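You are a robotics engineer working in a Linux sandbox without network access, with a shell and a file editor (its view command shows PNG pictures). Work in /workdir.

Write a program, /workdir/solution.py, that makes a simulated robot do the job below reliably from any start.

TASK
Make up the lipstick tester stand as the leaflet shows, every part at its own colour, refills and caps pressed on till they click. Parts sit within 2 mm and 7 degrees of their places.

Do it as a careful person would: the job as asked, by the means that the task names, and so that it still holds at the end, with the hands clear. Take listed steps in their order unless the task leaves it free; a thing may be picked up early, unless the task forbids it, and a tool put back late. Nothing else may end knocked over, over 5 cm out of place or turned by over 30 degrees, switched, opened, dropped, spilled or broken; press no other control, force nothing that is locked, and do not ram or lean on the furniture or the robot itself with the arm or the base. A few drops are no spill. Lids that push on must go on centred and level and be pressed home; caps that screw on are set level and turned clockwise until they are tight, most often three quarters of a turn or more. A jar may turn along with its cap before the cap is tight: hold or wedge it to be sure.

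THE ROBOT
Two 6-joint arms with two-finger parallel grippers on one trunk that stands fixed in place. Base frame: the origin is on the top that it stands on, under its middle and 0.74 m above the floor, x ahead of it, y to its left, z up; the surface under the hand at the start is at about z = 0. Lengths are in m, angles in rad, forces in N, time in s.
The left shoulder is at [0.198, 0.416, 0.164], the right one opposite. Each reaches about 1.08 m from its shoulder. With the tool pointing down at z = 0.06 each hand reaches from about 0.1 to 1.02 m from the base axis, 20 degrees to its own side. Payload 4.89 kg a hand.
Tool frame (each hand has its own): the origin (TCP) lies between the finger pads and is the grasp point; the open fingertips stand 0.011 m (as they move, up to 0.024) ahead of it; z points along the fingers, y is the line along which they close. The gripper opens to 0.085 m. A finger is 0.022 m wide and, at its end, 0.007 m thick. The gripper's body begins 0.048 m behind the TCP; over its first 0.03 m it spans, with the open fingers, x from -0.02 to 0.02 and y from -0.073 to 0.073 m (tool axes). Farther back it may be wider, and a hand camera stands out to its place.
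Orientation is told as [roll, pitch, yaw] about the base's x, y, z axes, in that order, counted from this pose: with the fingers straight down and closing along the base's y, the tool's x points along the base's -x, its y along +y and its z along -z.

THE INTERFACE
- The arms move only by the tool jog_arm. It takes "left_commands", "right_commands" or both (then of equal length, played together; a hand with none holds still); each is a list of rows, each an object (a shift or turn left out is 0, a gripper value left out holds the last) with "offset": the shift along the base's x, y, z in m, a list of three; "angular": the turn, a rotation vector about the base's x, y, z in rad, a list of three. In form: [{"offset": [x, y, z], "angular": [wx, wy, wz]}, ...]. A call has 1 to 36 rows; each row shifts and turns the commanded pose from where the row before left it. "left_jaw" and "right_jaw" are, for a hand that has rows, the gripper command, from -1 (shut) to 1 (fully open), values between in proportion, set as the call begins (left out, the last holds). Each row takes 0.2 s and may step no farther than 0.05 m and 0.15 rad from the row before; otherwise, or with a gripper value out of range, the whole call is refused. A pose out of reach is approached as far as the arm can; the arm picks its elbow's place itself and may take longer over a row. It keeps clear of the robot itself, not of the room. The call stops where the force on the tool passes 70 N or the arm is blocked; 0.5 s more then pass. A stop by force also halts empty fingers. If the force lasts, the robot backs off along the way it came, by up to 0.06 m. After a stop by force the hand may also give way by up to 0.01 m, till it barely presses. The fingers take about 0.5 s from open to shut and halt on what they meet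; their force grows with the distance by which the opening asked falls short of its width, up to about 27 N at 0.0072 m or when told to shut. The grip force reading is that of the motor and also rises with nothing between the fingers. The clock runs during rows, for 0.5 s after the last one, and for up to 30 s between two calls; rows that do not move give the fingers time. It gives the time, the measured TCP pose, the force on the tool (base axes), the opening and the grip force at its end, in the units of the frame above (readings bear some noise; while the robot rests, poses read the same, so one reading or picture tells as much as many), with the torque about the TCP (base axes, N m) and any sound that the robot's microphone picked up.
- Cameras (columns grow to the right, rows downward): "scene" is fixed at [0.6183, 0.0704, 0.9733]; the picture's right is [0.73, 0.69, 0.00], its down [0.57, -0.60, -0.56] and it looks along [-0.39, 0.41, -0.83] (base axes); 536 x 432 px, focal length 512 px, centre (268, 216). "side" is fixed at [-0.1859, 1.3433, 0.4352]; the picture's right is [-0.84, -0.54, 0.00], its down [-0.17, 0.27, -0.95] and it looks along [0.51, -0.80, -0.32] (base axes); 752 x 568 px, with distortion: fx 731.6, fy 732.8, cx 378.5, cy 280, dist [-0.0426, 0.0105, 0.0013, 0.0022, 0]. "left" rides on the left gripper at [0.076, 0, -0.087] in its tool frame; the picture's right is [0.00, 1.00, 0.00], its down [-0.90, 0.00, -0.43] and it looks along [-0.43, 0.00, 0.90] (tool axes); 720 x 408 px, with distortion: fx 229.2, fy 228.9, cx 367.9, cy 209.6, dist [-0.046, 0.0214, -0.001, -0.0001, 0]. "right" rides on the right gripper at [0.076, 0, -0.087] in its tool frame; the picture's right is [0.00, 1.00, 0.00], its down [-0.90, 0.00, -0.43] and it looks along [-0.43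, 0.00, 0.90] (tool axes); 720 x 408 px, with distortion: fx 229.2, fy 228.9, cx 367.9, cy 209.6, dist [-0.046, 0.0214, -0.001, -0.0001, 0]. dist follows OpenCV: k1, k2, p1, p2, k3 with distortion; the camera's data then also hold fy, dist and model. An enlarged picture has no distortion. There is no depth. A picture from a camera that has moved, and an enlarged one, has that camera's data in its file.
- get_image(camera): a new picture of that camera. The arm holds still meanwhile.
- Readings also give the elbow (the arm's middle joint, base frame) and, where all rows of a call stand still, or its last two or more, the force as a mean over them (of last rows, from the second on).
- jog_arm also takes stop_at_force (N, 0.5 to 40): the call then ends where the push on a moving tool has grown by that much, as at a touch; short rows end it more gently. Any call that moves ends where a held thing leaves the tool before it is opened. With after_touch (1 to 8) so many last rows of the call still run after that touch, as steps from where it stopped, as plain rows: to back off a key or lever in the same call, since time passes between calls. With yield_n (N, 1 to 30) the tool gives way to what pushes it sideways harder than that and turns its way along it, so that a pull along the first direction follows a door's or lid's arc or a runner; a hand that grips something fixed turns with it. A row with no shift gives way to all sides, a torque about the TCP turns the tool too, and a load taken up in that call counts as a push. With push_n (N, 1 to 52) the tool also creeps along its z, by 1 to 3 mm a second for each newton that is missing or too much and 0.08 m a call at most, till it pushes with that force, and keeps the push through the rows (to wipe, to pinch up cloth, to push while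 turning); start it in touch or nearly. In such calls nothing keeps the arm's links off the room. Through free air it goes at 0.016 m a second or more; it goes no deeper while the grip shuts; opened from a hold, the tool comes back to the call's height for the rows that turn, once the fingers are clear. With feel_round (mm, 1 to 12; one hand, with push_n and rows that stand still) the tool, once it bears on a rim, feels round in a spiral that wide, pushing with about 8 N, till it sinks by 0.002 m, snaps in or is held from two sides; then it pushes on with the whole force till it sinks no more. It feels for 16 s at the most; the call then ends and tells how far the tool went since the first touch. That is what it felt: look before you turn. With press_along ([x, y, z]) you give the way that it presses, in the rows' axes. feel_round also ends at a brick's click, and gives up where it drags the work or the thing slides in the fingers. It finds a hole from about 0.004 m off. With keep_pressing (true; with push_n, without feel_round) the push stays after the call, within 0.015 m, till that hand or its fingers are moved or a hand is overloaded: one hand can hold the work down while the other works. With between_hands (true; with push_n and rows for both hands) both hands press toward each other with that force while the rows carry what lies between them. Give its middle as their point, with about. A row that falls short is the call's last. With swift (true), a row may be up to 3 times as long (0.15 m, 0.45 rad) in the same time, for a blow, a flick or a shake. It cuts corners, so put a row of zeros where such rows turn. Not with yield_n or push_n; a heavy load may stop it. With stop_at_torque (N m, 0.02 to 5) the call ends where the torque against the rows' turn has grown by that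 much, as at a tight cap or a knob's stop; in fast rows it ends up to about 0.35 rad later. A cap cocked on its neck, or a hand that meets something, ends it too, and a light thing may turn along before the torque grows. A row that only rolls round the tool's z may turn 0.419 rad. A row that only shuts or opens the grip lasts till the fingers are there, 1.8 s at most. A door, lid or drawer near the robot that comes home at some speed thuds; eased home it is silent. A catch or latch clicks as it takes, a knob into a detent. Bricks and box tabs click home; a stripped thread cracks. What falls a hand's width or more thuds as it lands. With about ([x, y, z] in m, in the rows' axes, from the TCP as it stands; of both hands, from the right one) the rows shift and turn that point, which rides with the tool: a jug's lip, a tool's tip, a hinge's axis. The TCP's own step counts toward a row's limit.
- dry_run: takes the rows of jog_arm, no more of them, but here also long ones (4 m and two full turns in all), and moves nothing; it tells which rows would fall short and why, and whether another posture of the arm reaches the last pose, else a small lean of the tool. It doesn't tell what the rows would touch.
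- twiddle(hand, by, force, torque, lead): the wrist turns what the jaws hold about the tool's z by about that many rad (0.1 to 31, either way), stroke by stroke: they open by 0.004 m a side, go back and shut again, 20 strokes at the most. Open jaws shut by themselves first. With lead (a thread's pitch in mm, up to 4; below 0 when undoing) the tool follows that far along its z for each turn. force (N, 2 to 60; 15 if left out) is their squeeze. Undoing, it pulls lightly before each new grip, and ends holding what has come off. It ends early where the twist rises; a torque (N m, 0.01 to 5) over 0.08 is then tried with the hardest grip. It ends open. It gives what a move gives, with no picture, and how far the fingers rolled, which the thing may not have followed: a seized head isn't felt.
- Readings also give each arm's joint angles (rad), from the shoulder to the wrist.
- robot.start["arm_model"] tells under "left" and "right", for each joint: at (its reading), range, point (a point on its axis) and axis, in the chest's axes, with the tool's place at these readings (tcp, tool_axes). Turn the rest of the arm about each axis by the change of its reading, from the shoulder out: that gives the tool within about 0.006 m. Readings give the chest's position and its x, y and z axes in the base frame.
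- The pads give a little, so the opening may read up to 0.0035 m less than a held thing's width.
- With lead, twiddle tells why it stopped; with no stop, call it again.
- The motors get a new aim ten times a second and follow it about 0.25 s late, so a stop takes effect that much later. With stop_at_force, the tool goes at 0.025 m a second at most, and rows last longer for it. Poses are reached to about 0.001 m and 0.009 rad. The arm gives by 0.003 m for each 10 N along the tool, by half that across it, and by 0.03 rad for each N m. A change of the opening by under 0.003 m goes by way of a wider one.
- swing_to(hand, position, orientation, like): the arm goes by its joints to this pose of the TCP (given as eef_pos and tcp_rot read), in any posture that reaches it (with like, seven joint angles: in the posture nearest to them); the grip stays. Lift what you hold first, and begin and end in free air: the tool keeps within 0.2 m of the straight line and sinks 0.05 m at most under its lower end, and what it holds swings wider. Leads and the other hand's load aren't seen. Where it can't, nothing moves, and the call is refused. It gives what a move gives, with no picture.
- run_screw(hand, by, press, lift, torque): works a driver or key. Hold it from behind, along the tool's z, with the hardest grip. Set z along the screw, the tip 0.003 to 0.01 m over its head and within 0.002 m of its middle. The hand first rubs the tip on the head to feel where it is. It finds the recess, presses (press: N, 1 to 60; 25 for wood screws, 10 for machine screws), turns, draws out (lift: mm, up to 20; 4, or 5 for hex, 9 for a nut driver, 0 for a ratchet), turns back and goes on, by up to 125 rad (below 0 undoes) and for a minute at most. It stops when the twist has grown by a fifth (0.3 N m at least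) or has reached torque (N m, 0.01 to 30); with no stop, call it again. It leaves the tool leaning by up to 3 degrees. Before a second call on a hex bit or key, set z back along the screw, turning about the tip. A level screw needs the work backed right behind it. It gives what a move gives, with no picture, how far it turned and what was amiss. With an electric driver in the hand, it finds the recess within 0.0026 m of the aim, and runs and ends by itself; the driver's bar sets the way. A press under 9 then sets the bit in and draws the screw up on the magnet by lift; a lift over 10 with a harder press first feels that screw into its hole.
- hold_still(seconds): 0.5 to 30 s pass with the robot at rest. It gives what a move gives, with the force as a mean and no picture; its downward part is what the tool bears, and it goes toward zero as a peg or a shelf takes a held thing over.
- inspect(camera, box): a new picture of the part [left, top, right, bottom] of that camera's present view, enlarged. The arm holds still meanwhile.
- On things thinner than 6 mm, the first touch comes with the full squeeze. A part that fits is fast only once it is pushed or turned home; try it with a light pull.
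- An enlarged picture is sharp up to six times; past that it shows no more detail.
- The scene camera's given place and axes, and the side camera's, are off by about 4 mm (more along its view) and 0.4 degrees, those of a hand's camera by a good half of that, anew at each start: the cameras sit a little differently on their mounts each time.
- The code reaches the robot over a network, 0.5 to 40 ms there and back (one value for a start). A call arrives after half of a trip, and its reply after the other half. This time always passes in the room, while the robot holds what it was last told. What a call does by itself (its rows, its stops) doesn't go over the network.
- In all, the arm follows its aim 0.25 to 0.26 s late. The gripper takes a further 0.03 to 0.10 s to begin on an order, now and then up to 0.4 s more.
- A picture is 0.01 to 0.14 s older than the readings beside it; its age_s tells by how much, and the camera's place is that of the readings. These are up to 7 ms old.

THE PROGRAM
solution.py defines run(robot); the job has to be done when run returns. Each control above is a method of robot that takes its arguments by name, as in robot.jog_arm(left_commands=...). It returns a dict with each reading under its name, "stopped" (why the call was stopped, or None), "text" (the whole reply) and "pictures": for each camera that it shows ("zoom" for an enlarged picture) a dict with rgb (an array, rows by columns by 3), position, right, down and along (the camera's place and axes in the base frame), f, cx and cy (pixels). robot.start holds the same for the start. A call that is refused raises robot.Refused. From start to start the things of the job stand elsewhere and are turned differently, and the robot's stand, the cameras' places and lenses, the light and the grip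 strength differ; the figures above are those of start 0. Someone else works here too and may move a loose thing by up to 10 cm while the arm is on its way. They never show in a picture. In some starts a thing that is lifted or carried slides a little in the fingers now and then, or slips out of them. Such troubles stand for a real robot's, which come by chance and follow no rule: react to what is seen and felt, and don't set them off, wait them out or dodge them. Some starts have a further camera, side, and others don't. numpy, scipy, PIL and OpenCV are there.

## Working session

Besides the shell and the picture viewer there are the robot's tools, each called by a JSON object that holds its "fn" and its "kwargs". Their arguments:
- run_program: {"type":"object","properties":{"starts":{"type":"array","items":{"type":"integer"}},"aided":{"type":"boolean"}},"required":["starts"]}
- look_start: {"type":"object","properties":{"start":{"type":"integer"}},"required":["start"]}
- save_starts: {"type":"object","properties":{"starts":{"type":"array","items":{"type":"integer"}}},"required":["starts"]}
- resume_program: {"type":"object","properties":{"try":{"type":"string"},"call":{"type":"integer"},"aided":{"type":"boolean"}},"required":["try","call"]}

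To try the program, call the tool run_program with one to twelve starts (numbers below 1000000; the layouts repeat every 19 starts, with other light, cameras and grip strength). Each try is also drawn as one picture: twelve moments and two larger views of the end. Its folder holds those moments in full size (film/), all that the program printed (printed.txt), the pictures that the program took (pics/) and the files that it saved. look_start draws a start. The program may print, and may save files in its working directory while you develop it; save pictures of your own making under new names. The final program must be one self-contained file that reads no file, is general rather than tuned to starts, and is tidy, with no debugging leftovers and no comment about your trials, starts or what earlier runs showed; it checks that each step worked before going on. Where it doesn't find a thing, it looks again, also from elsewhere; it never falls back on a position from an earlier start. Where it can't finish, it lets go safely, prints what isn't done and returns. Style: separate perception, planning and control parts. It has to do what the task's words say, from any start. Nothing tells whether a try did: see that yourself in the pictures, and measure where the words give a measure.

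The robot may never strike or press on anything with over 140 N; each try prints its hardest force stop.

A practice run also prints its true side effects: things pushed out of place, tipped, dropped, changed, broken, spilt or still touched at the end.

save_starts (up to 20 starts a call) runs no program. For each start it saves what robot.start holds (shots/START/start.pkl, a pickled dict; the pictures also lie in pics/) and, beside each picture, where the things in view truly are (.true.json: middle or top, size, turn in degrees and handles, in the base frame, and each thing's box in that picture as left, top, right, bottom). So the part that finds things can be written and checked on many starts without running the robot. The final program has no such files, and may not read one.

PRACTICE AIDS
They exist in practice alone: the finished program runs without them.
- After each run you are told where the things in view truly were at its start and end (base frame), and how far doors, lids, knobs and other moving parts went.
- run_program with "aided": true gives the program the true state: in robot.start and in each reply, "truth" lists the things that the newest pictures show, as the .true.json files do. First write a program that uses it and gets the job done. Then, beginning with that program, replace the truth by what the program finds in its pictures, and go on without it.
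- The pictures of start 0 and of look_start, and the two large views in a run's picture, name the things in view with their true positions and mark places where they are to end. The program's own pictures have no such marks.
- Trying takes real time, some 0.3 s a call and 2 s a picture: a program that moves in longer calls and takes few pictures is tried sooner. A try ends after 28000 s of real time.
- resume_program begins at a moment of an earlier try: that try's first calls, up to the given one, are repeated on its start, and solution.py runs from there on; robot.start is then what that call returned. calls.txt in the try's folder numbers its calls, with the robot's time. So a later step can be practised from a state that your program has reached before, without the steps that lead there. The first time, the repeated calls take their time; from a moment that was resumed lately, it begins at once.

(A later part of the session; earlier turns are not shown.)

View /workdir/v/a.png

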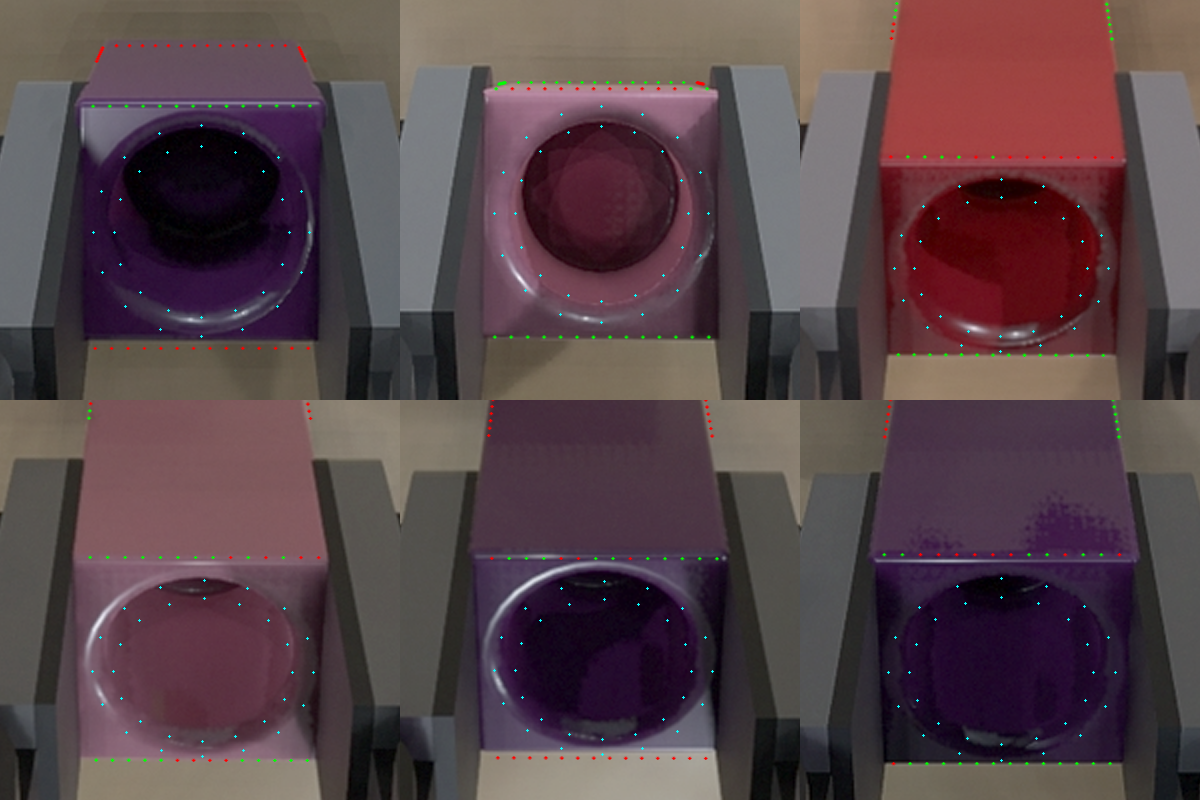

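```bash
cd /workdir; wc -l src/* dev/*.py; cat src/a_base.py src/b_things.py
```

```text
   261 src/a_base.py
    88 src/b_things.py
   331 src/c_see.py
   222 src/d_fine.py
   167 src/e_map.py
   265 src/f_plan.py
   105 src/g_hand.py
   288 src/h_job.py
    24 dev/c1.py
    36 dev/c2.py
    17 dev/c3.py
    18 dev/c4.py
  1727 dev/core.py
     7 dev/ed.py
    19 dev/f1.py
    16 dev/f2.py
    31 dev/f3.py
    36 dev/lib.py
    11 dev/m1.py
     9 dev/m2.py
    15 dev/m3.py
    18 dev/mkscenes.py
    15 dev/p1.py
    24 dev/pl1.py
    18 dev/pl2.py
    63 dev/rec.py
    39 dev/rl.py
    13 dev/sh.py
    11 dev/sl.py
    60 dev/survey_run.py
    15 dev/t0.py
    11 dev/t_kin.py
    11 dev/tr.py
    11 dev/v1.py
  4002 total
"""Makes up the lipstick tester stand: four cases, four refills, four caps and the header sign.

The file has four parts: the model of the robot and the job, perception, planning and control.
"""
import functools
import itertools
from dataclasses import dataclass, field, replace

import cv2
import numpy as np
from scipy import ndimage
from scipy.optimize import linear_sum_assignment
from scipy.spatial.transform import Rotation

# ======================================================================================
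# Model: geometry, the robot and the things of the job
# ======================================================================================

X, Y, Z = np.eye(3)
DOWN = np.diag([-1.0, 1.0, -1.0])


def turn(vector):
    """Rotation matrix of a rotation vector."""
    return Rotation.from_rotvec(vector).as_matrix()


def rotvec(matrix):
    return Rotation.from_matrix(matrix).as_rotvec()


def norm(v):
    return np.linalg.norm(v, axis=-1)


def unit(v):
    return v / np.maximum(norm(v), 1e-12)[..., None]


def dot(a, b):
    return (a * b).sum(-1)


def wrap(angle, period=2 * np.pi):
    return (angle + period / 2) % period - period / 2


def heading(angle):
    """Level unit vector that points at this angle."""
    return np.stack([np.cos(angle), np.sin(angle), np.zeros_like(angle)], -1)


def bearing(v):
    return np.arctan2(v[..., 1], v[..., 0])


def frame(position=(0, 0, 0), rotation=np.eye(3)):
    """Poses are 4 x 4 matrices; most functions also take stacks of them."""
    position, rotation = np.asarray(position, float), np.asarray(rotation, float)
    pose = np.zeros(np.broadcast_shapes(position.shape[:-1], rotation.shape[:-2]) + (4, 4))
    pose[..., :3, :3], pose[..., :3, 3], pose[..., 3, 3] = rotation, position, 1
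    return pose


def origin(pose):
    return pose[..., :3, 3]


def axes(pose):
    return pose[..., :3, :3]


def shifted(pose, offset):
    return frame(origin(pose) + offset, axes(pose))


def carry(pose, points):
    """Points (n x 3) given in the frame of a pose, in the base frame."""
    return points @ np.swapaxes(axes(pose), -1, -2) + origin(pose)[..., None, :]


def between(a, b, count):
    """Poses on the straight way from a (left out) to b."""
    steps = np.arange(1, count + 1)[:, None] / count
    return frame(origin(a) + steps * (origin(b) - origin(a)), turn(steps * rotvec(axes(b) @ axes(a).T)) @ axes(a))


def segment_distance(points, a, b):
    along = np.clip(dot(points - a, b - a) / dot(b - a, b - a), 0, 1)
    return norm(points - a - along[..., None] * (b - a))


def pointing_down(position, yaw):
    """Tool pose with the fingers straight down and the camera looking toward this heading."""
    return frame(position, turn(np.multiply.outer(yaw, Z)) @ DOWN)


def square(half_x, half_y, x=0.0, y=0.0):
    return np.array([(x + a * half_x, y + b * half_y, 0) for a, b in ((1, 1), (-1, 1), (-1, -1), (1, -1))])


def circle(radius, corners=32):
    return radius * heading(np.arange(corners) * 2 * np.pi / corners)


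class Prism:
    """A convex ring drawn up along z, with the paint of its side and of its ends."""

    def __init__(self, ring, low, high, side=None, ends=None):
        self.ring, self.low, self.high, self.side, self.ends = ring, low, high, side, ends
        self.points = np.concatenate([ring + low * Z, ring + high * Z])
        self.outward = unit(np.cross(np.roll(ring, -1, 0) - ring, Z))
        self.normals, self.bounds = np.r_[self.outward, [-Z, Z]], np.r_[dot(self.outward, ring), -low, high]

    def skin(self, spacing):
        """Points spread over the surface."""
        rim = np.concatenate([np.linspace(a, b, int(norm(b - a) / spacing) + 1, endpoint=False)
                              for a, b in zip(self.ring, np.roll(self.ring, -1, 0))])
        levels = np.linspace(self.low, self.high, int((self.high - self.low) / spacing) + 2)
        return np.concatenate([rim + z * Z for z in levels] + [(rim[::2] + self.ring.mean(0)) / 2 + self.high * Z])

    def hides(self, eye, points, margin):
        """Whether the solid, grown by a margin, stands between the eye and each point."""
        start, end = self.normals @ eye - self.bounds - margin, points @ self.normals.T - self.bounds - margin
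        share = start / np.where(start == end, 1e-12, start - end)
        enter = np.where(start > 0, np.where(end < 0, share, 2), 0).max(1)
        leave = np.where(end > 0, np.where(start < 0, share, -1), 1).min(1)
        return enter < leave

    def edges(self, eye):
        """The edges that face the eye: start, end, a direction into the painted face (or 0) and its paint."""
        ring, ahead = self.ring, np.roll(self.ring, -1, 0)
        facing = (dot(eye - ring, self.outward) > 0) & bool(self.side)
        found = []
        for level, up in ((self.high, 1), (self.low, -1)):
            end_seen = bool(self.ends) and up * (eye[2] - level) > 0
            for k in np.flatnonzero(facing | end_seen):
                inward = 0 * Z if facing[k] and end_seen else -up * Z if facing[k] else -self.outward[k]
                found.append((ring[k] + level * Z, ahead[k] + level * Z, inward))
        for k in np.flatnonzero(facing != np.roll(facing, 1)):
            found.append((ring[k] + self.low * Z, ring[k] + self.high * Z, unit(ring.mean(0) - ring[k])))
        return np.array(found).reshape(-1, 3, 3)


FULL_OPENING = 0.085
PAD_HALF_WIDTH = 0.011
CAMERA_EYE = np.array([0.076, 0, -0.087])


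def tip_reach(opening):
    """How far the fingertips stand ahead of the TCP."""
    return np.sqrt(0.0571 ** 2 - (opening / 2 - 0.0049) ** 2) - 0.0329 + 0.0094 * opening


def hand_solids(opening):
    """The camera, the gripper's body and its fingers in the tool frame."""
    tip, half = tip_reach(opening), opening / 2
    solids = [Prism(square(0.016, 0.014, 0.082), -0.118, -0.083), Prism(circle(0.040, 12), -0.16, -0.078),
              Prism(square(0.015, 0.069), -0.092, -0.078), Prism(square(0.0105, 0.02, -0.0455), -0.12, -0.085),
              Prism(square(0.02, 0.02), -0.078, -0.06)]
    for side in (-1, 1):
        for width, inner, outer, back, front in ((0.011, half, half + 0.008, tip - 0.010, tip),
                                                 (0.011, half, half + 0.015, tip - 0.036, tip - 0.010),
                                                 (0.018, half + 0.004, half + 0.030, tip - 0.052, tip - 0.036),
                                                 (0.020, 0.004, min(0.073, half + 0.05), -0.078, tip - 0.060)):
            solids.append(Prism(square(width, (outer - inner) / 2, 0, side * (outer + inner) / 2), back, front))
    return solids


class Arm:
    """Kinematics of one arm, and how far its hand keeps from the robot's own body."""

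    JOINTS = [0, 1, 3, 4, 5, 6]

    def __init__(self, name, start):
        model, chest = start["arm_model"][name], np.array(start["chest position"])
        points = np.array(model["point"])[self.JOINTS] + chest
        spins = np.array(model["axis"])[self.JOINTS]
        self.limits = np.array(model["range"])[self.JOINTS]
        self.sense, self.base = np.sign(spins[0, 2]), points[0]
        side = self.sense * spins[1]
        self.shoulder_out, self.elbow_out, self.wrist_out = (points[[1, 2, 4]] - points[0]) @ side
        self.upper, self.fore = (norm(v - (v @ side) * side) for v in np.diff(points[1:4], axis=0))
        to_tool = np.array(model["tcp"]) + chest - points[4]
        self.wrist, self.tool = abs(to_tool @ spins[4]), to_tool @ np.array(model["tool_axes"])[2]

    def joints(self, pose):
        """Inverse kinematics with the elbow up; NaN where the pose is out of reach."""
        ahead = pose[..., :3, 2]
        flange = origin(pose) - self.tool * ahead - self.base
        with np.errstate(invalid="ignore"):
            swing = bearing(flange) - self.sense * np.arcsin(self.wrist_out / norm(flange[..., :2]))
            out, across = heading(swing), heading(swing + np.pi / 2)
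            link = unit(np.cross(ahead, across))
            wrist = flange - self.wrist * link
            far, high = dot(wrist, out), wrist[..., 2]
            elbow = np.arccos((far ** 2 + high ** 2 - self.upper ** 2 - self.fore ** 2) / (2 * self.upper * self.fore))
        lift = np.arctan2(far, high) - np.arctan2(self.fore * np.sin(elbow), self.upper + self.fore * np.cos(elbow))
        pitch = wrap(lift + elbow - np.arctan2(-link[..., 2], dot(link, out)) - 1.8) + 1.8
        lean = wrap(np.pi / 2 - np.arctan2(self.sense * dot(ahead, across), dot(ahead, np.cross(across, link))))
        back = -pose[..., :3, 0]
        roll = -self.sense * np.arctan2(dot(back, np.cross(link, ahead)), dot(back, link))
        return np.stack([self.sense * wrap(swing), lift, elbow, pitch, lean, roll], -1)

    def links(self, q):
        """Forward kinematics: the tool's pose and the corner points of the arm."""
        swing = self.sense * q[..., 0]
        out, across = heading(swing), heading(swing + np.pi / 2)
        side = self.sense * across
        lift, bend, pitch, lean, roll = (a[..., None] for a in (
            q[..., 1], q[..., 1] + q[..., 2], q[..., 1] + q[..., 2] - q[..., 3], q[..., 4] - np.pi / 2, -self.sense * q[..., 5]))
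        upper = self.upper * (np.cos(lift) * Z + np.sin(lift) * out)
        elbow = self.base + self.elbow_out * side + upper
        wrist1 = elbow + self.fore * (np.cos(bend) * Z + np.sin(bend) * out)
        wrist2 = wrist1 + (self.wrist_out - self.elbow_out) * side
        link = np.cos(pitch) * out - np.sin(pitch) * Z
        ahead = np.cos(lean) * np.cross(across, link) - np.sin(lean) * side
        first = -np.cos(roll) * link - np.sin(roll) * np.cross(link, ahead)
        flange = wrist2 + self.wrist * link
        pose = frame(flange + self.tool * ahead, np.stack([first, np.cross(ahead, first), ahead], -1))
        return dict(pose=pose, side=side, shoulder=self.base + self.shoulder_out * side, upper=upper,
                    elbow=elbow, wrist1=wrist1, wrist2=wrist2, flange=flange)

    def capsules(self, q):
        """The arm as capsules (end, end, radius), from its foot to the hand's body."""
        k = self.links(q)
        base, shoulder, side = self.base + 0 * k["side"], k["shoulder"], k["side"]
        foot = base * (1, 1, 0)
        return [(foot - 0.01 * Z, foot + 0.044 * Z, 0.092),
                (foot + 0.063 * Z, base + 0.02 * Z, 0.0863),
                (shoulder - 0.1 * side, shoulder + 0.02 * side, 0.0687),
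                (shoulder, shoulder + 0.4 * k["upper"], 0.089),
                (shoulder, shoulder + k["upper"], 0.07),
                (shoulder + k["upper"], k["elbow"], 0.07),
                (k["elbow"], k["wrist1"], 0.055),
                (k["wrist1"] - 0.02 * side, k["wrist2"], 0.055),
                (k["wrist2"], k["flange"], 0.055),
                (k["flange"], origin(k["pose"]) - 0.03 * k["pose"][..., :3, 2], 0.08)]

    def clearance(self, q, opening, others=()):
        """Least gap from the hand and wrist to the arm's root and to other capsules; -1 beyond the joints' range."""
        k = self.links(q)
        tip, half = tip_reach(opening), opening / 2
        balls = [(0.0788, 0, -0.1052, 0.0201)] + [(0, 0, z, 0.0551) for z in (-0.1, -0.14, -0.18, -0.22)]
        for s in (-1, 1):
            balls += [(0, s * (half - 0.0028), tip + 0.0035, 0.0024), (0, s * (half + 0.0024), tip - 0.0161, 0.0135),
                      (0, s * (half + 0.0134), tip - 0.0579, 0.0221), (0, s * 0.0398, -0.0797, 0.0289)]
        balls = np.array(balls)
        link = unit(k["flange"] - k["wrist2"])
        wrist = [k["wrist2"] + d * link for d in (-0.02, 0.02, 0.06, 0.1)] + [k["wrist1"] + d * k["side"] for d in (-0.02, 0.03, 0.08)]
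        centres = np.concatenate([carry(k["pose"], balls[:, :3]), np.stack(wrist, -2)], -2)
        radii = np.r_[balls[:, 3], [0.0337] * 4, [0.0527] * 3]
        gaps = [(segment_distance(centres, a[..., None, :], b[..., None, :]) - radii).min(-1) - r
                for a, b, r in self.capsules(q)[:4] + list(others)]
        forearm = np.stack([k["elbow"] + d * (k["wrist1"] - k["elbow"]) for d in np.linspace(0, 1, 7)], -2)
        gaps += [segment_distance(forearm, a, b).min(-1) - r - 0.05 for a, b, r in others]
        within = ((q > self.limits[:, 0] + 0.04) & (q < self.limits[:, 1] - 0.04)).all(-1) & (q[..., 2] > 0.3)
        return np.where(within, np.min(gaps, 0), -1.0)


TRUNK = [(0.0 * Z, 0.2 * Z - 0.03 * X, 0.07), (0.2 * Z - 0.045 * X, 0.8 * Z - 0.225 * X, 0.055)]


COLOURS = ("red", "orange", "pink", "purple")
PITCH, SWATCH_Y, WELL_Y, SLOT_Y = 0.046, -0.038, -0.012, 0.036
STAND_TOP, WELL_FLOOR = 0.026, 0.012
HEIGHT = {"stand": STAND_TOP, "case": 0.036, "refill": 0.063, "cap": 0.048, "sign": 0.100, "holder": 0.018, "rack": 0.028}
SEAT = {"case": WELL_FLOOR, "refill": 0.028, "cap": 0.050, "sign": WELL_FLOOR}
WIDTH = {"case": 0.022, "refill": 0.016, "cap": 0.021, "sign": 0.004}
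SIGN_FOOT, RACK_FLOOR = 0.005, 0.008


def slot_x(index):
    return (index - 1.5) * PITCH


# The things as convex solids, from the foot up. A thing's frame lies in the middle of its foot.
SHAPES = {
    "case": [Prism(square(0.011, 0.011), 0, 0.036, "colour", "colour")],
    "refill": [Prism(circle(0.0075), 0, 0.020, "gold", "gold"), Prism(circle(0.0105), 0.020, 0.022, "gold", "gold"),
               Prism(circle(0.008), 0.022, 0.041, "gold", "gold"), Prism(circle(0.0061), 0.041, 0.059, "colour")],
    "cap": [Prism(circle(0.0105), 0, 0.044, "clear"), Prism(circle(0.0097), 0.044, 0.048, "colour")],
    "sign": [Prism(square(0.070, 0.002), 0, 0.100, "pale", "pale")],
    "holder": [Prism(square(0.078, 0.022), 0, 0.018, "brown", "brown")],
    "rack": [Prism(square(0.048, 0.048), 0, 0.028, "pale", "pale")],
    "stand": [Prism(square(0.100, 0.050), 0, STAND_TOP, "clear", "clear")],
}

# The solids and painted faces whose edges show sharply in a close picture.
OUTLINES = {
    "case": [Prism(square(0.011, 0.011), 0.0004, 0.0348, "colour", "colour")],
    "refill": [Prism(circle(0.0076), 0.0015, 0.020, "gold", "gold"), *SHAPES["refill"][1:3], Prism(circle(0.0061), 0.0425, 0.059, "colour")],
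    "cap": [Prism(circle(0.0106), -0.0003, 0.0406, "clear"), Prism(circle(0.0107), 0.0406, 0.0455, "colour"),
            Prism(circle(0.0091), 0.048, 0.048, None, "colour")],
    "sign": SHAPES["sign"],
    "rack": SHAPES["rack"],
    "stand": [Prism(square(0.012, 0.007, slot_x(k), SWATCH_Y), STAND_TOP, STAND_TOP, None, "any") for k in range(4)]
             + [Prism(square(0.100, 0.050), STAND_TOP, STAND_TOP, None, "clear")],
}


@dataclass(eq=False)
class Thing:
    kind: str
    colour: str
    pose: np.ndarray
    score: float = 0.0

    @property
    def name(self):
        return f"{self.colour} {self.kind}".strip()

    @property
    def key(self):
        return self.kind, self.colour

    @property
    def middle(self):
        return origin(self.pose) + self.pose[:3, 2] * HEIGHT[self.kind] / 2

    @property
    def tilt(self):
        return np.arccos(np.clip(self.pose[2, 2], -1, 1))

    @property
    def corners(self):
        return carry(self.pose, np.concatenate([solid.points for solid in SHAPES[self.kind]]))

    @property
    def ends(self):
        return origin(self.pose), 2 * self.middle - origin(self.pose)

    def contains(self, point, margin):
        inside = carry(np.linalg.inv(self.pose), point[None])[0]
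        return any((solid.normals @ inside - solid.bounds).max() < margin for solid in SHAPES[self.kind])

    def hides(self, eye, points, margin):
        inside = carry(np.linalg.inv(self.pose), np.r_[eye[None], points])
        return np.any([solid.hides(inside[0], inside[1:], margin) for solid in SHAPES[self.kind]], 0)


def standing(position, yaw=0.0):
    return frame(position, turn(np.multiply.outer(yaw, Z)))


def along(foot, axis):
    """Pose of a thing with its axis this way and its y level."""
    across = unit(np.cross(Z, axis)) if abs(axis[2]) < 0.9999 else Y
    return frame(foot, np.stack([np.cross(across, axis), across, axis], -1))
```

```bash
cd /workdir; cat src/c_see.py
```

```text
# ======================================================================================
# Perception
# ======================================================================================

WOOD = np.exp([0.17, 0.0, -0.29])


def ramp(x, start, end):
    return np.clip((x - start) / (end - start), 0, 1)


def band(x, low, high, soft):
    return ramp(x, low - soft, low + soft) * ramp(x, high + soft, high - soft)


class Camera:
    """The hand camera: its seat on the tool and its colour balance, both learnt from its pictures."""

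    def __init__(self, picture, tool):
        self.told = self.offset = given_axes(picture).T @ (picture["position"] - origin(tool))
        self.mount, self.twist = axes(tool).T @ given_axes(picture), np.zeros(3)
        self.gain = np.ones(3, np.float32) / 120

    def balance(self, views):
        """Scales the channels so that the wooden table gets one fixed colour."""
        pixels = np.concatenate([v.rgb[:v.rgb.shape[0] // 2:3, ::3].reshape(-1, 3) for v in views]) + 1.0
        warmth = np.log(pixels[:, 0] / pixels[:, 2])
        wood = (warmth > 0.2) & (pixels.sum(1) > 150)
        for _ in range(3):
            wood = (abs(warmth - np.median(warmth[wood])) < 0.12) & (pixels.sum(1) > 150)
        self.gain = np.float32(WOOD / np.median(pixels[wood] / pixels[wood, 1:2], 0) / np.median(pixels[wood, 1]))


def given_axes(picture):
    u, _, v = np.linalg.svd(np.array([picture["right"], picture["down"], picture["along"]]).T)
    return u @ v


class View:
    """A picture of the hand camera, free of distortion, with soft maps of what each pixel shows."""

    def __init__(self, picture, tool, opening, camera):
        self.tool, self.opening, self.camera, self.given = tool, opening, camera, given_axes(picture)
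        self.lens = np.array([[picture["f"], 0, picture["cx"]], [0, picture.get("fy", picture["f"]), picture["cy"]], [0, 0, 1]])
        self.rgb, self.maps, self.found = np.ascontiguousarray(picture["rgb"]), {}, {}
        if "dist" in picture:
            self.rgb = cv2.undistort(self.rgb, self.lens, np.array(picture["dist"], float))
        self.size = np.array(self.rgb.shape[1::-1])

    @property
    def eye(self):
        return origin(self.tool) + self.given @ self.camera.offset

    @property
    def matrix(self):
        """Takes a point, counted from the eye, to homogeneous pixels."""
        return self.lens @ (self.given @ cv2.Rodrigues(self.camera.twist)[0]).T

    def project(self, points):
        p = (points - self.eye) @ self.matrix.T
        return p[..., :2] / np.maximum(p[..., 2:], 1e-3)

    def scale(self, point):
        """Pixels per metre at a point."""
        return self.lens[0, 0] / max((point - self.eye) @ self.matrix[2], 1e-3)

    def faces(self, points):
        return ((points - self.eye) @ self.matrix[2]).min() > 0.01

    def rays(self, pixels):
        return unit(np.c_[pixels, np.ones(len(pixels))] @ np.linalg.inv(self.matrix).T)

    def on_level(self, pixels, height):
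        rays = self.rays(pixels)
        return self.eye + rays * ((height - self.eye[2]) / np.minimum(rays[:, 2], -1e-3))[:, None]

    def sample(self, name, points):
        """A map's values at points of the room; 0 outside the picture."""
        pixels = self.project(points)
        return ndimage.map_coordinates(self.bytes(name), [pixels[..., 1], pixels[..., 0]], np.float32, order=1) / 255

    def behind_hand(self, points):
        to_tool = np.linalg.inv(self.tool)
        eye, points = carry(to_tool, self.eye[None])[0], carry(to_tool, points)
        return np.any([solid.hides(eye, points, 0.001) for solid in hand_solids(self.opening)[1:]], 0)

    def balanced(self):
        return cv2.GaussianBlur(np.float32(self.rgb), (0, 0), 0.6) * self.camera.gain

    def bytes(self, name):
        if not self.maps:
            self.maps = {name: np.uint8(255 * np.clip(values, 0, 1) + 0.5) for name, values in self.make_maps()}
        return self.maps[name]

    def __getitem__(self, name):
        return self.bytes(name) * np.float32(1 / 255)

    def make_maps(self):
        """For each pixel: how clear of the hand it is, how light, and how like each paint."""
        mask = np.ones(self.rgb.shape[:2], np.float32)
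        for solid in hand_solids(self.opening):
            corners = carry(self.tool, solid.points)
            if self.faces(corners):
                cv2.fillConvexPoly(mask, cv2.convexHull(np.int32(self.project(corners))), 0)
        r, g, b = cv2.split(self.balanced())
        total = r + g + b + 0.1
        hue, strength, light = np.degrees(np.arctan2(b - g, r - g)), np.hypot(b - g, r - g) / total, total / 3
        colours = {
            "red": band(hue, -14, 7, 2) * ramp(strength, 0.17, 0.26),
            "orange": band(hue, -38, -15, 2) * ramp(strength, 0.16, 0.22),
            "pink": band(hue, -2, 26, 3) * band(strength - 0.1 * ramp(hue, 6, 10) * ramp(strength, 0.2, 0.3), 0.09, 0.27, 0.025),
            "purple": band(hue, 27, 80, 3) * ramp(strength, 0.06, 0.11)}
        yield from colours.items()
        yield "any", np.max(list(colours.values()), 0)
        yield "open", mask
        yield "light", light / 2
        yield "gold", band(hue, -75, -40, 2) * ramp(strength, 0.15, 0.19)
        yield "table", band(hue, -68, -42, 3) * band(strength, 0.075, 0.15, 0.012) * ramp(light, 0.25, 0.35)
        yield "grey", ramp(strength, 0.085, 0.06)
        yield "pale", ramp(strength, 0.08, 0.06) * ramp(light, 0.5, 0.7)
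        yield "brown", band(hue, -44, -12, 3) * band(strength, 0.055, 0.18, 0.015) * ramp(light, 0.75, 0.6)

    def patches(self, colour):
        """The middle pixels of the patches of one colour."""
        if colour not in self.found:
            mask = cv2.morphologyEx(np.uint8(self[colour] > 0.5), cv2.MORPH_OPEN, np.ones((3, 3), np.uint8))
            _, _, stats, middles = cv2.connectedComponentsWithStats(mask)
            self.found[colour] = middles[1:][stats[1:, 4] >= 12]
        return self.found[colour]


class Window:
    """The part of a view round one thing, in which its shape is drawn and held against the picture."""

    def __init__(self, view, thing, margin=0.008):
        self.view, self.scale = view, view.scale(thing.middle)
        pixels = view.project(thing.corners)
        low = np.clip(pixels.min(0) - margin * self.scale, 0, view.size - 2).astype(int)
        high = np.clip(pixels.max(0) + margin * self.scale, low + 2, view.size).astype(int)
        self.step = max(1.0, np.sqrt(np.prod(high - low)) / 45)
        count = np.maximum((high - low) / self.step, 1).astype(int)
        xs, ys = (a + (np.arange(n) + 0.5) * (b - a) / n - 0.5 for a, b, n in zip(low, high, count))
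        self.pixels = np.stack(np.meshgrid(xs, ys), -1).reshape(-1, 2)

        def cut(name):
            part = np.float32(view.bytes(name)[low[1]:high[1], low[0]:high[0]]) / 255
            return cv2.resize(part, count.tolist(), interpolation=cv2.INTER_AREA).ravel()
        self.table, self.open = cut("table"), cut("open")
        self.seen = {s.side: cut(thing.colour if s.side == "colour" else s.side) for s in SHAPES[thing.kind] if s.side != "clear"}
        self.weight = np.sqrt(np.clip(sum(self.seen.values()) + self.table, 0.2 * self.open, 1))

    def outside(self, points):
        """Signed distance of each pixel from the outline of a convex solid, in pixels."""
        hull = cv2.convexHull(np.float32(self.view.project(points)))[:, 0]
        sides = np.roll(hull, -1, 0) - hull
        normals = unit(np.stack([sides[:, 1], -sides[:, 0]], -1))
        return (self.pixels @ normals.T - dot(hull, normals)).max(1)

    def draw(self, kind, pose, blur):
        """How much of each pixel each paint covers."""
        solids = [(carry(pose, solid.points), solid.side) for solid in SHAPES[kind]]
        solids.sort(key=lambda solid: -abs((solid[0].mean(0) - self.view.eye) @ pose[:3, 2]))
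        cover = {paint: 0.0 for _, paint in solids}
        for points, paint in solids:
            inside = np.clip(0.5 - self.outside(points) / (1.5 * self.step + blur * self.scale), 0, 1)
            cover = {p: c * (1 - inside) + inside * (p == paint) for p, c in cover.items()}
        return cover

    def mismatch(self, kind, pose, blur):
        cover = self.draw(kind, pose, blur)
        terms = [self.weight * (cover[paint] - seen) * (0.6 if paint == "gold" else 1) for paint, seen in self.seen.items()]
        return np.concatenate(terms + [0.4 * self.table * cover.get("clear", 0)])

    def likeness(self, thing, whole=True):
        """About 1 where the picture shows just this thing (or its painted end) at this pose, 0 or less where it does not."""
        cover = self.draw(thing.kind, thing.pose, 0)
        seen = dict(self.seen, clear=1 - np.maximum(self.table, sum(self.seen.values())))
        end = SHAPES[thing.kind][-1]
        filled = {paint: (c * seen[paint]).sum() / ((c * np.maximum(self.open, seen[paint])).sum() + 3) for paint, c in cover.items()}
        rim = band(self.outside(carry(thing.pose, end.points)) / self.scale, 0.0015, 0.005, 0.0005)
        spill = (rim * seen[end.side]).sum() / (rim.sum() + 3)
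        return (0.3 * filled[end.side] + 0.7 * min(filled.values()) if whole else filled[end.side]) - spill

    def table_round(self, thing):
        """The share of bare table in the band round the thing's outline."""
        rim = self.outside(thing.corners) > 0.002 * self.scale
        return (rim * self.table).sum() / (rim.sum() + 3)


def nudged(thing, change):
    """The thing's pose after a shift and a turn about its middle (six numbers)."""
    spin = cv2.Rodrigues(change[3:])[0]
    return frame(thing.middle + change[:3] + spin @ (origin(thing.pose) - thing.middle), spin @ axes(thing.pose))


def freedoms(thing, names):
    """Unit moves of about a millimetre: along x, y and z, round the upright (w), and the thing's two tilts (t)."""
    arm = 0.07 if thing.kind in ("sign", "stand", "rack") else 0.025
    moves = {"x": [np.r_[X, 0 * X]], "y": [np.r_[Y, 0 * X]], "z": [np.r_[Z, 0 * X]],
             "w": [np.r_[0 * X, Z / arm]], "t": [np.r_[0 * X, thing.pose[:3, k] / arm] for k in (0, 1)]}
    return 0.001 * np.array([move for name in names for move in moves[name]])


def fit_shape(thing, views, free, blurs=(0.004, 0.002, 0.001, 0.0, 0.0)):
    """Moves a thing until its drawn shape covers what the views show; also scores the match."""
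    windows = [Window(view, thing) for view in views]
    for blur in blurs:
        moves = freedoms(thing, free) if isinstance(free, str) else free
        errors = np.array([np.concatenate([w.mismatch(thing.kind, nudged(thing, move), blur) for w in windows])
                           for move in [0 * moves[0], *(0.3 * moves)]])
        slope = (errors[1:] - errors[0]) / 0.3
        square = slope @ slope.T
        step = -np.linalg.solve(square + (0.01 * np.trace(square) / len(moves) + 1e-6) * np.eye(len(moves)), slope @ errors[0])
        thing = replace(thing, pose=nudged(thing, np.clip(1.3 * step, -4, 4) @ moves))
    scores = sorted((w.likeness(thing) for w in windows), reverse=True)
    return replace(thing, score=float(np.mean(scores[:max(2, len(scores) - 2)])))


def colour_spots(views, colour):
    """Points in the room at which patches of one colour from several views meet, each with those views."""
    owner = np.concatenate([np.full(len(v.patches(colour)), k) for k, v in enumerate(views)])
    rays = np.concatenate([v.rays(v.patches(colour)) for v in views])
    eyes = np.array([v.eye for v in views])[owner]
    a, b = np.triu_indices(len(rays), 1)
    cross = np.cross(rays[a], rays[b])
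    reach = dot(np.cross(eyes[b] - eyes[a], rays[b]), cross) / np.maximum(dot(cross, cross), 1e-9)
    points = eyes[a] + reach[:, None] * rays[a]
    good = (norm(cross) > 0.2) & (abs(dot(eyes[b] - eyes[a], unit(cross))) < 0.007) & (reach > 0.08) & (abs(points[:, 2] - 0.05) < 0.055)
    points, pairs = points[good], np.c_[a, b][good]
    votes = np.clip(1.5 - norm(np.cross(points[:, None] - eyes, rays)) / 0.007, 0, 1)
    unused, spots = np.ones(len(rays), bool), []
    while unused[pairs].all(1).any():
        best = np.argmax((votes @ unused) * unused[pairs].all(1))
        used = np.union1d(np.flatnonzero((votes[best] > 0.3) & unused), pairs[best])
        across = np.eye(3) - rays[used, :, None] * rays[used, None, :]
        point = np.linalg.solve(across.sum(0), np.einsum("nij,nj->i", across, eyes[used]))
        spots.append((point, sorted({views[k] for k in owner[used]}, key=lambda v: norm(v.eye - point))))
        unused[used] = False
    return spots


def best_views(views, point, count=5):
    """The nearest views that have a free sight of a point."""
    free = [v for v in views if v.sample("open", point[None])[0] > 0.5 and (point - v.eye) @ v.matrix[2] > 0.05]
    return sorted(free, key=lambda v: -v.scale(point))[:count]


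def swatch_middles(pose):
    return carry(pose, np.array([(slot_x(k), SWATCH_Y, STAND_TOP) for k in range(4)]))


def stand_likeness(poses, views, colours=None):
    """How well the views show the stand, with its row of swatches on a dark top, at each of these poses."""
    inner = np.array([square(0.008, 0.004, slot_x(k), SWATCH_Y) + STAND_TOP * Z for k in range(4)])
    gaps = np.array([(slot_x(k - 0.5), SWATCH_Y, STAND_TOP) for k in range(5)])
    top = np.array([(x, y, STAND_TOP) for x in np.linspace(-0.09, 0.09, 5) for y in (-0.01, 0.015, 0.044)])
    scores = []
    for view in views:
        swatches = np.mean([view.sample(colours[k] if colours else "any", carry(poses, inner[k])).mean(-1) for k in range(4)], 0)
        wrong = view.sample("any", carry(poses, gaps)).mean(-1) + view.sample("table", carry(poses, top)).mean(-1)
        scores.append(swatches - wrong)
    return np.sort(scores, 0)[-4:].mean(0)


def find_stand(views, colours=None):
    """The stand, and the colours of its swatches from one end to the other."""
    poses = []
    for view in views:
        marks = [(colour, point) for colour in COLOURS for point in view.on_level(view.patches(colour), STAND_TOP)]
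        for (colour, a), (other, b) in itertools.permutations(marks, 2):
            steps = int(round(norm(b - a) / PITCH))
            if colour != other and 1 <= steps <= 3 and abs(norm(b - a) - steps * PITCH) < 0.004:
                for first in range(4 - steps):
                    if not colours or (colours[first], colours[first + steps]) == (colour, other):
                        poses.append(standing(a, bearing(b - a)) @ frame((-slot_x(first), -SWATCH_Y, -STAND_TOP)))
    if not poses:
        return None, colours
    scores = stand_likeness(np.array(poses), views, colours)
    stand = Thing("stand", "", poses[scores.argmax()], scores.max())
    shares = np.array([sum(v.sample(colour, swatch_middles(stand.pose)) for v in views) for colour in COLOURS])
    order = max(itertools.permutations(range(4)), key=lambda p: shares[p, range(4)].sum())
    return (stand if stand.score > 0.35 else None), colours or [COLOURS[k] for k in order]


class Grid:
    """Square cells over a part of the table."""

    def __init__(self, low, high, cell):
        self.low, self.cell = np.array(low[:2], float), cell
        self.shape = tuple(int(n) for n in np.ceil((np.array(high[:2]) - self.low) / cell))[::-1]

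    def cells(self, points):
        return (points[..., :2] - self.low) / self.cell

    def point(self, row, column):
        return np.r_[self.low + self.cell * np.array([column, row]), 0]

    def warp(self, view, image, height):
        """A view's map as it lies on the level plane at this height."""
        plane = view.matrix @ np.c_[self.cell * X, self.cell * Y, np.r_[self.low, height] - view.eye]
        warped = cv2.warpPerspective(image, plane, self.shape[::-1], flags=cv2.INTER_LINEAR | cv2.WARP_INVERSE_MAP)
        depth = plane[2, 0] * np.arange(self.shape[1]) + plane[2, 1] * np.arange(self.shape[0])[:, None] + plane[2, 2]
        return warped * (depth > 0.03)


TABLE_GRID = Grid((-0.25, -0.6), (0.85, 1.2), 0.003)


def find_sign(views):
    """The header sign: a pale upright plate in a brown holder."""
    brown = np.sort([TABLE_GRID.warp(v, v["brown"], 0.012) for v in views], 0)[-3:].mean(0)
    smooth = cv2.GaussianBlur(np.float32(brown), (0, 0), 7)
    peaks = np.argwhere((smooth == ndimage.maximum_filter(smooth, 25)) & (smooth > 0.1))
    plate = np.array([(x, 0, z) for x in np.linspace(-0.064, 0.064, 5) for z in (0.03, 0.06, 0.092)])
    ledge = np.array([(x, y, 0.012) for x in np.linspace(-0.068, 0.068, 5) for y in (-0.012, 0.012)])
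    signs = []
    for peak in sorted(peaks, key=lambda p: -smooth[tuple(p)])[:6]:
        centre = TABLE_GRID.point(*peak)
        near = best_views(views, centre + 0.05 * Z, 6)
        if len(near) < 2:
            continue
        yaw, far, aside = (a.ravel() for a in np.meshgrid(np.radians(np.arange(0, 180, 4)), np.linspace(-0.05, 0.05, 11), np.linspace(-0.016, 0.016, 9)))
        poses = standing(centre + SIGN_FOOT * Z + far[:, None] * heading(yaw) + aside[:, None] * heading(yaw + np.pi / 2), yaw)
        pale = np.mean([(v.sample("pale", carry(poses, plate)) - v.sample("table", carry(poses, plate))).mean(1) for v in near], 0)
        held = np.mean([v.sample("brown", carry(poses, ledge)).mean(1) for v in near], 0)
        best = np.argmax(pale + 2 * held)
        sign = fit_shape(Thing("sign", "", poses[best]), near, "xyw")
        signs.append(replace(sign, score=min(sign.score, 2 * held[best])))
    return max((sign for sign in signs if sign.score > 0.15), key=lambda sign: sign.score, default=None)
```

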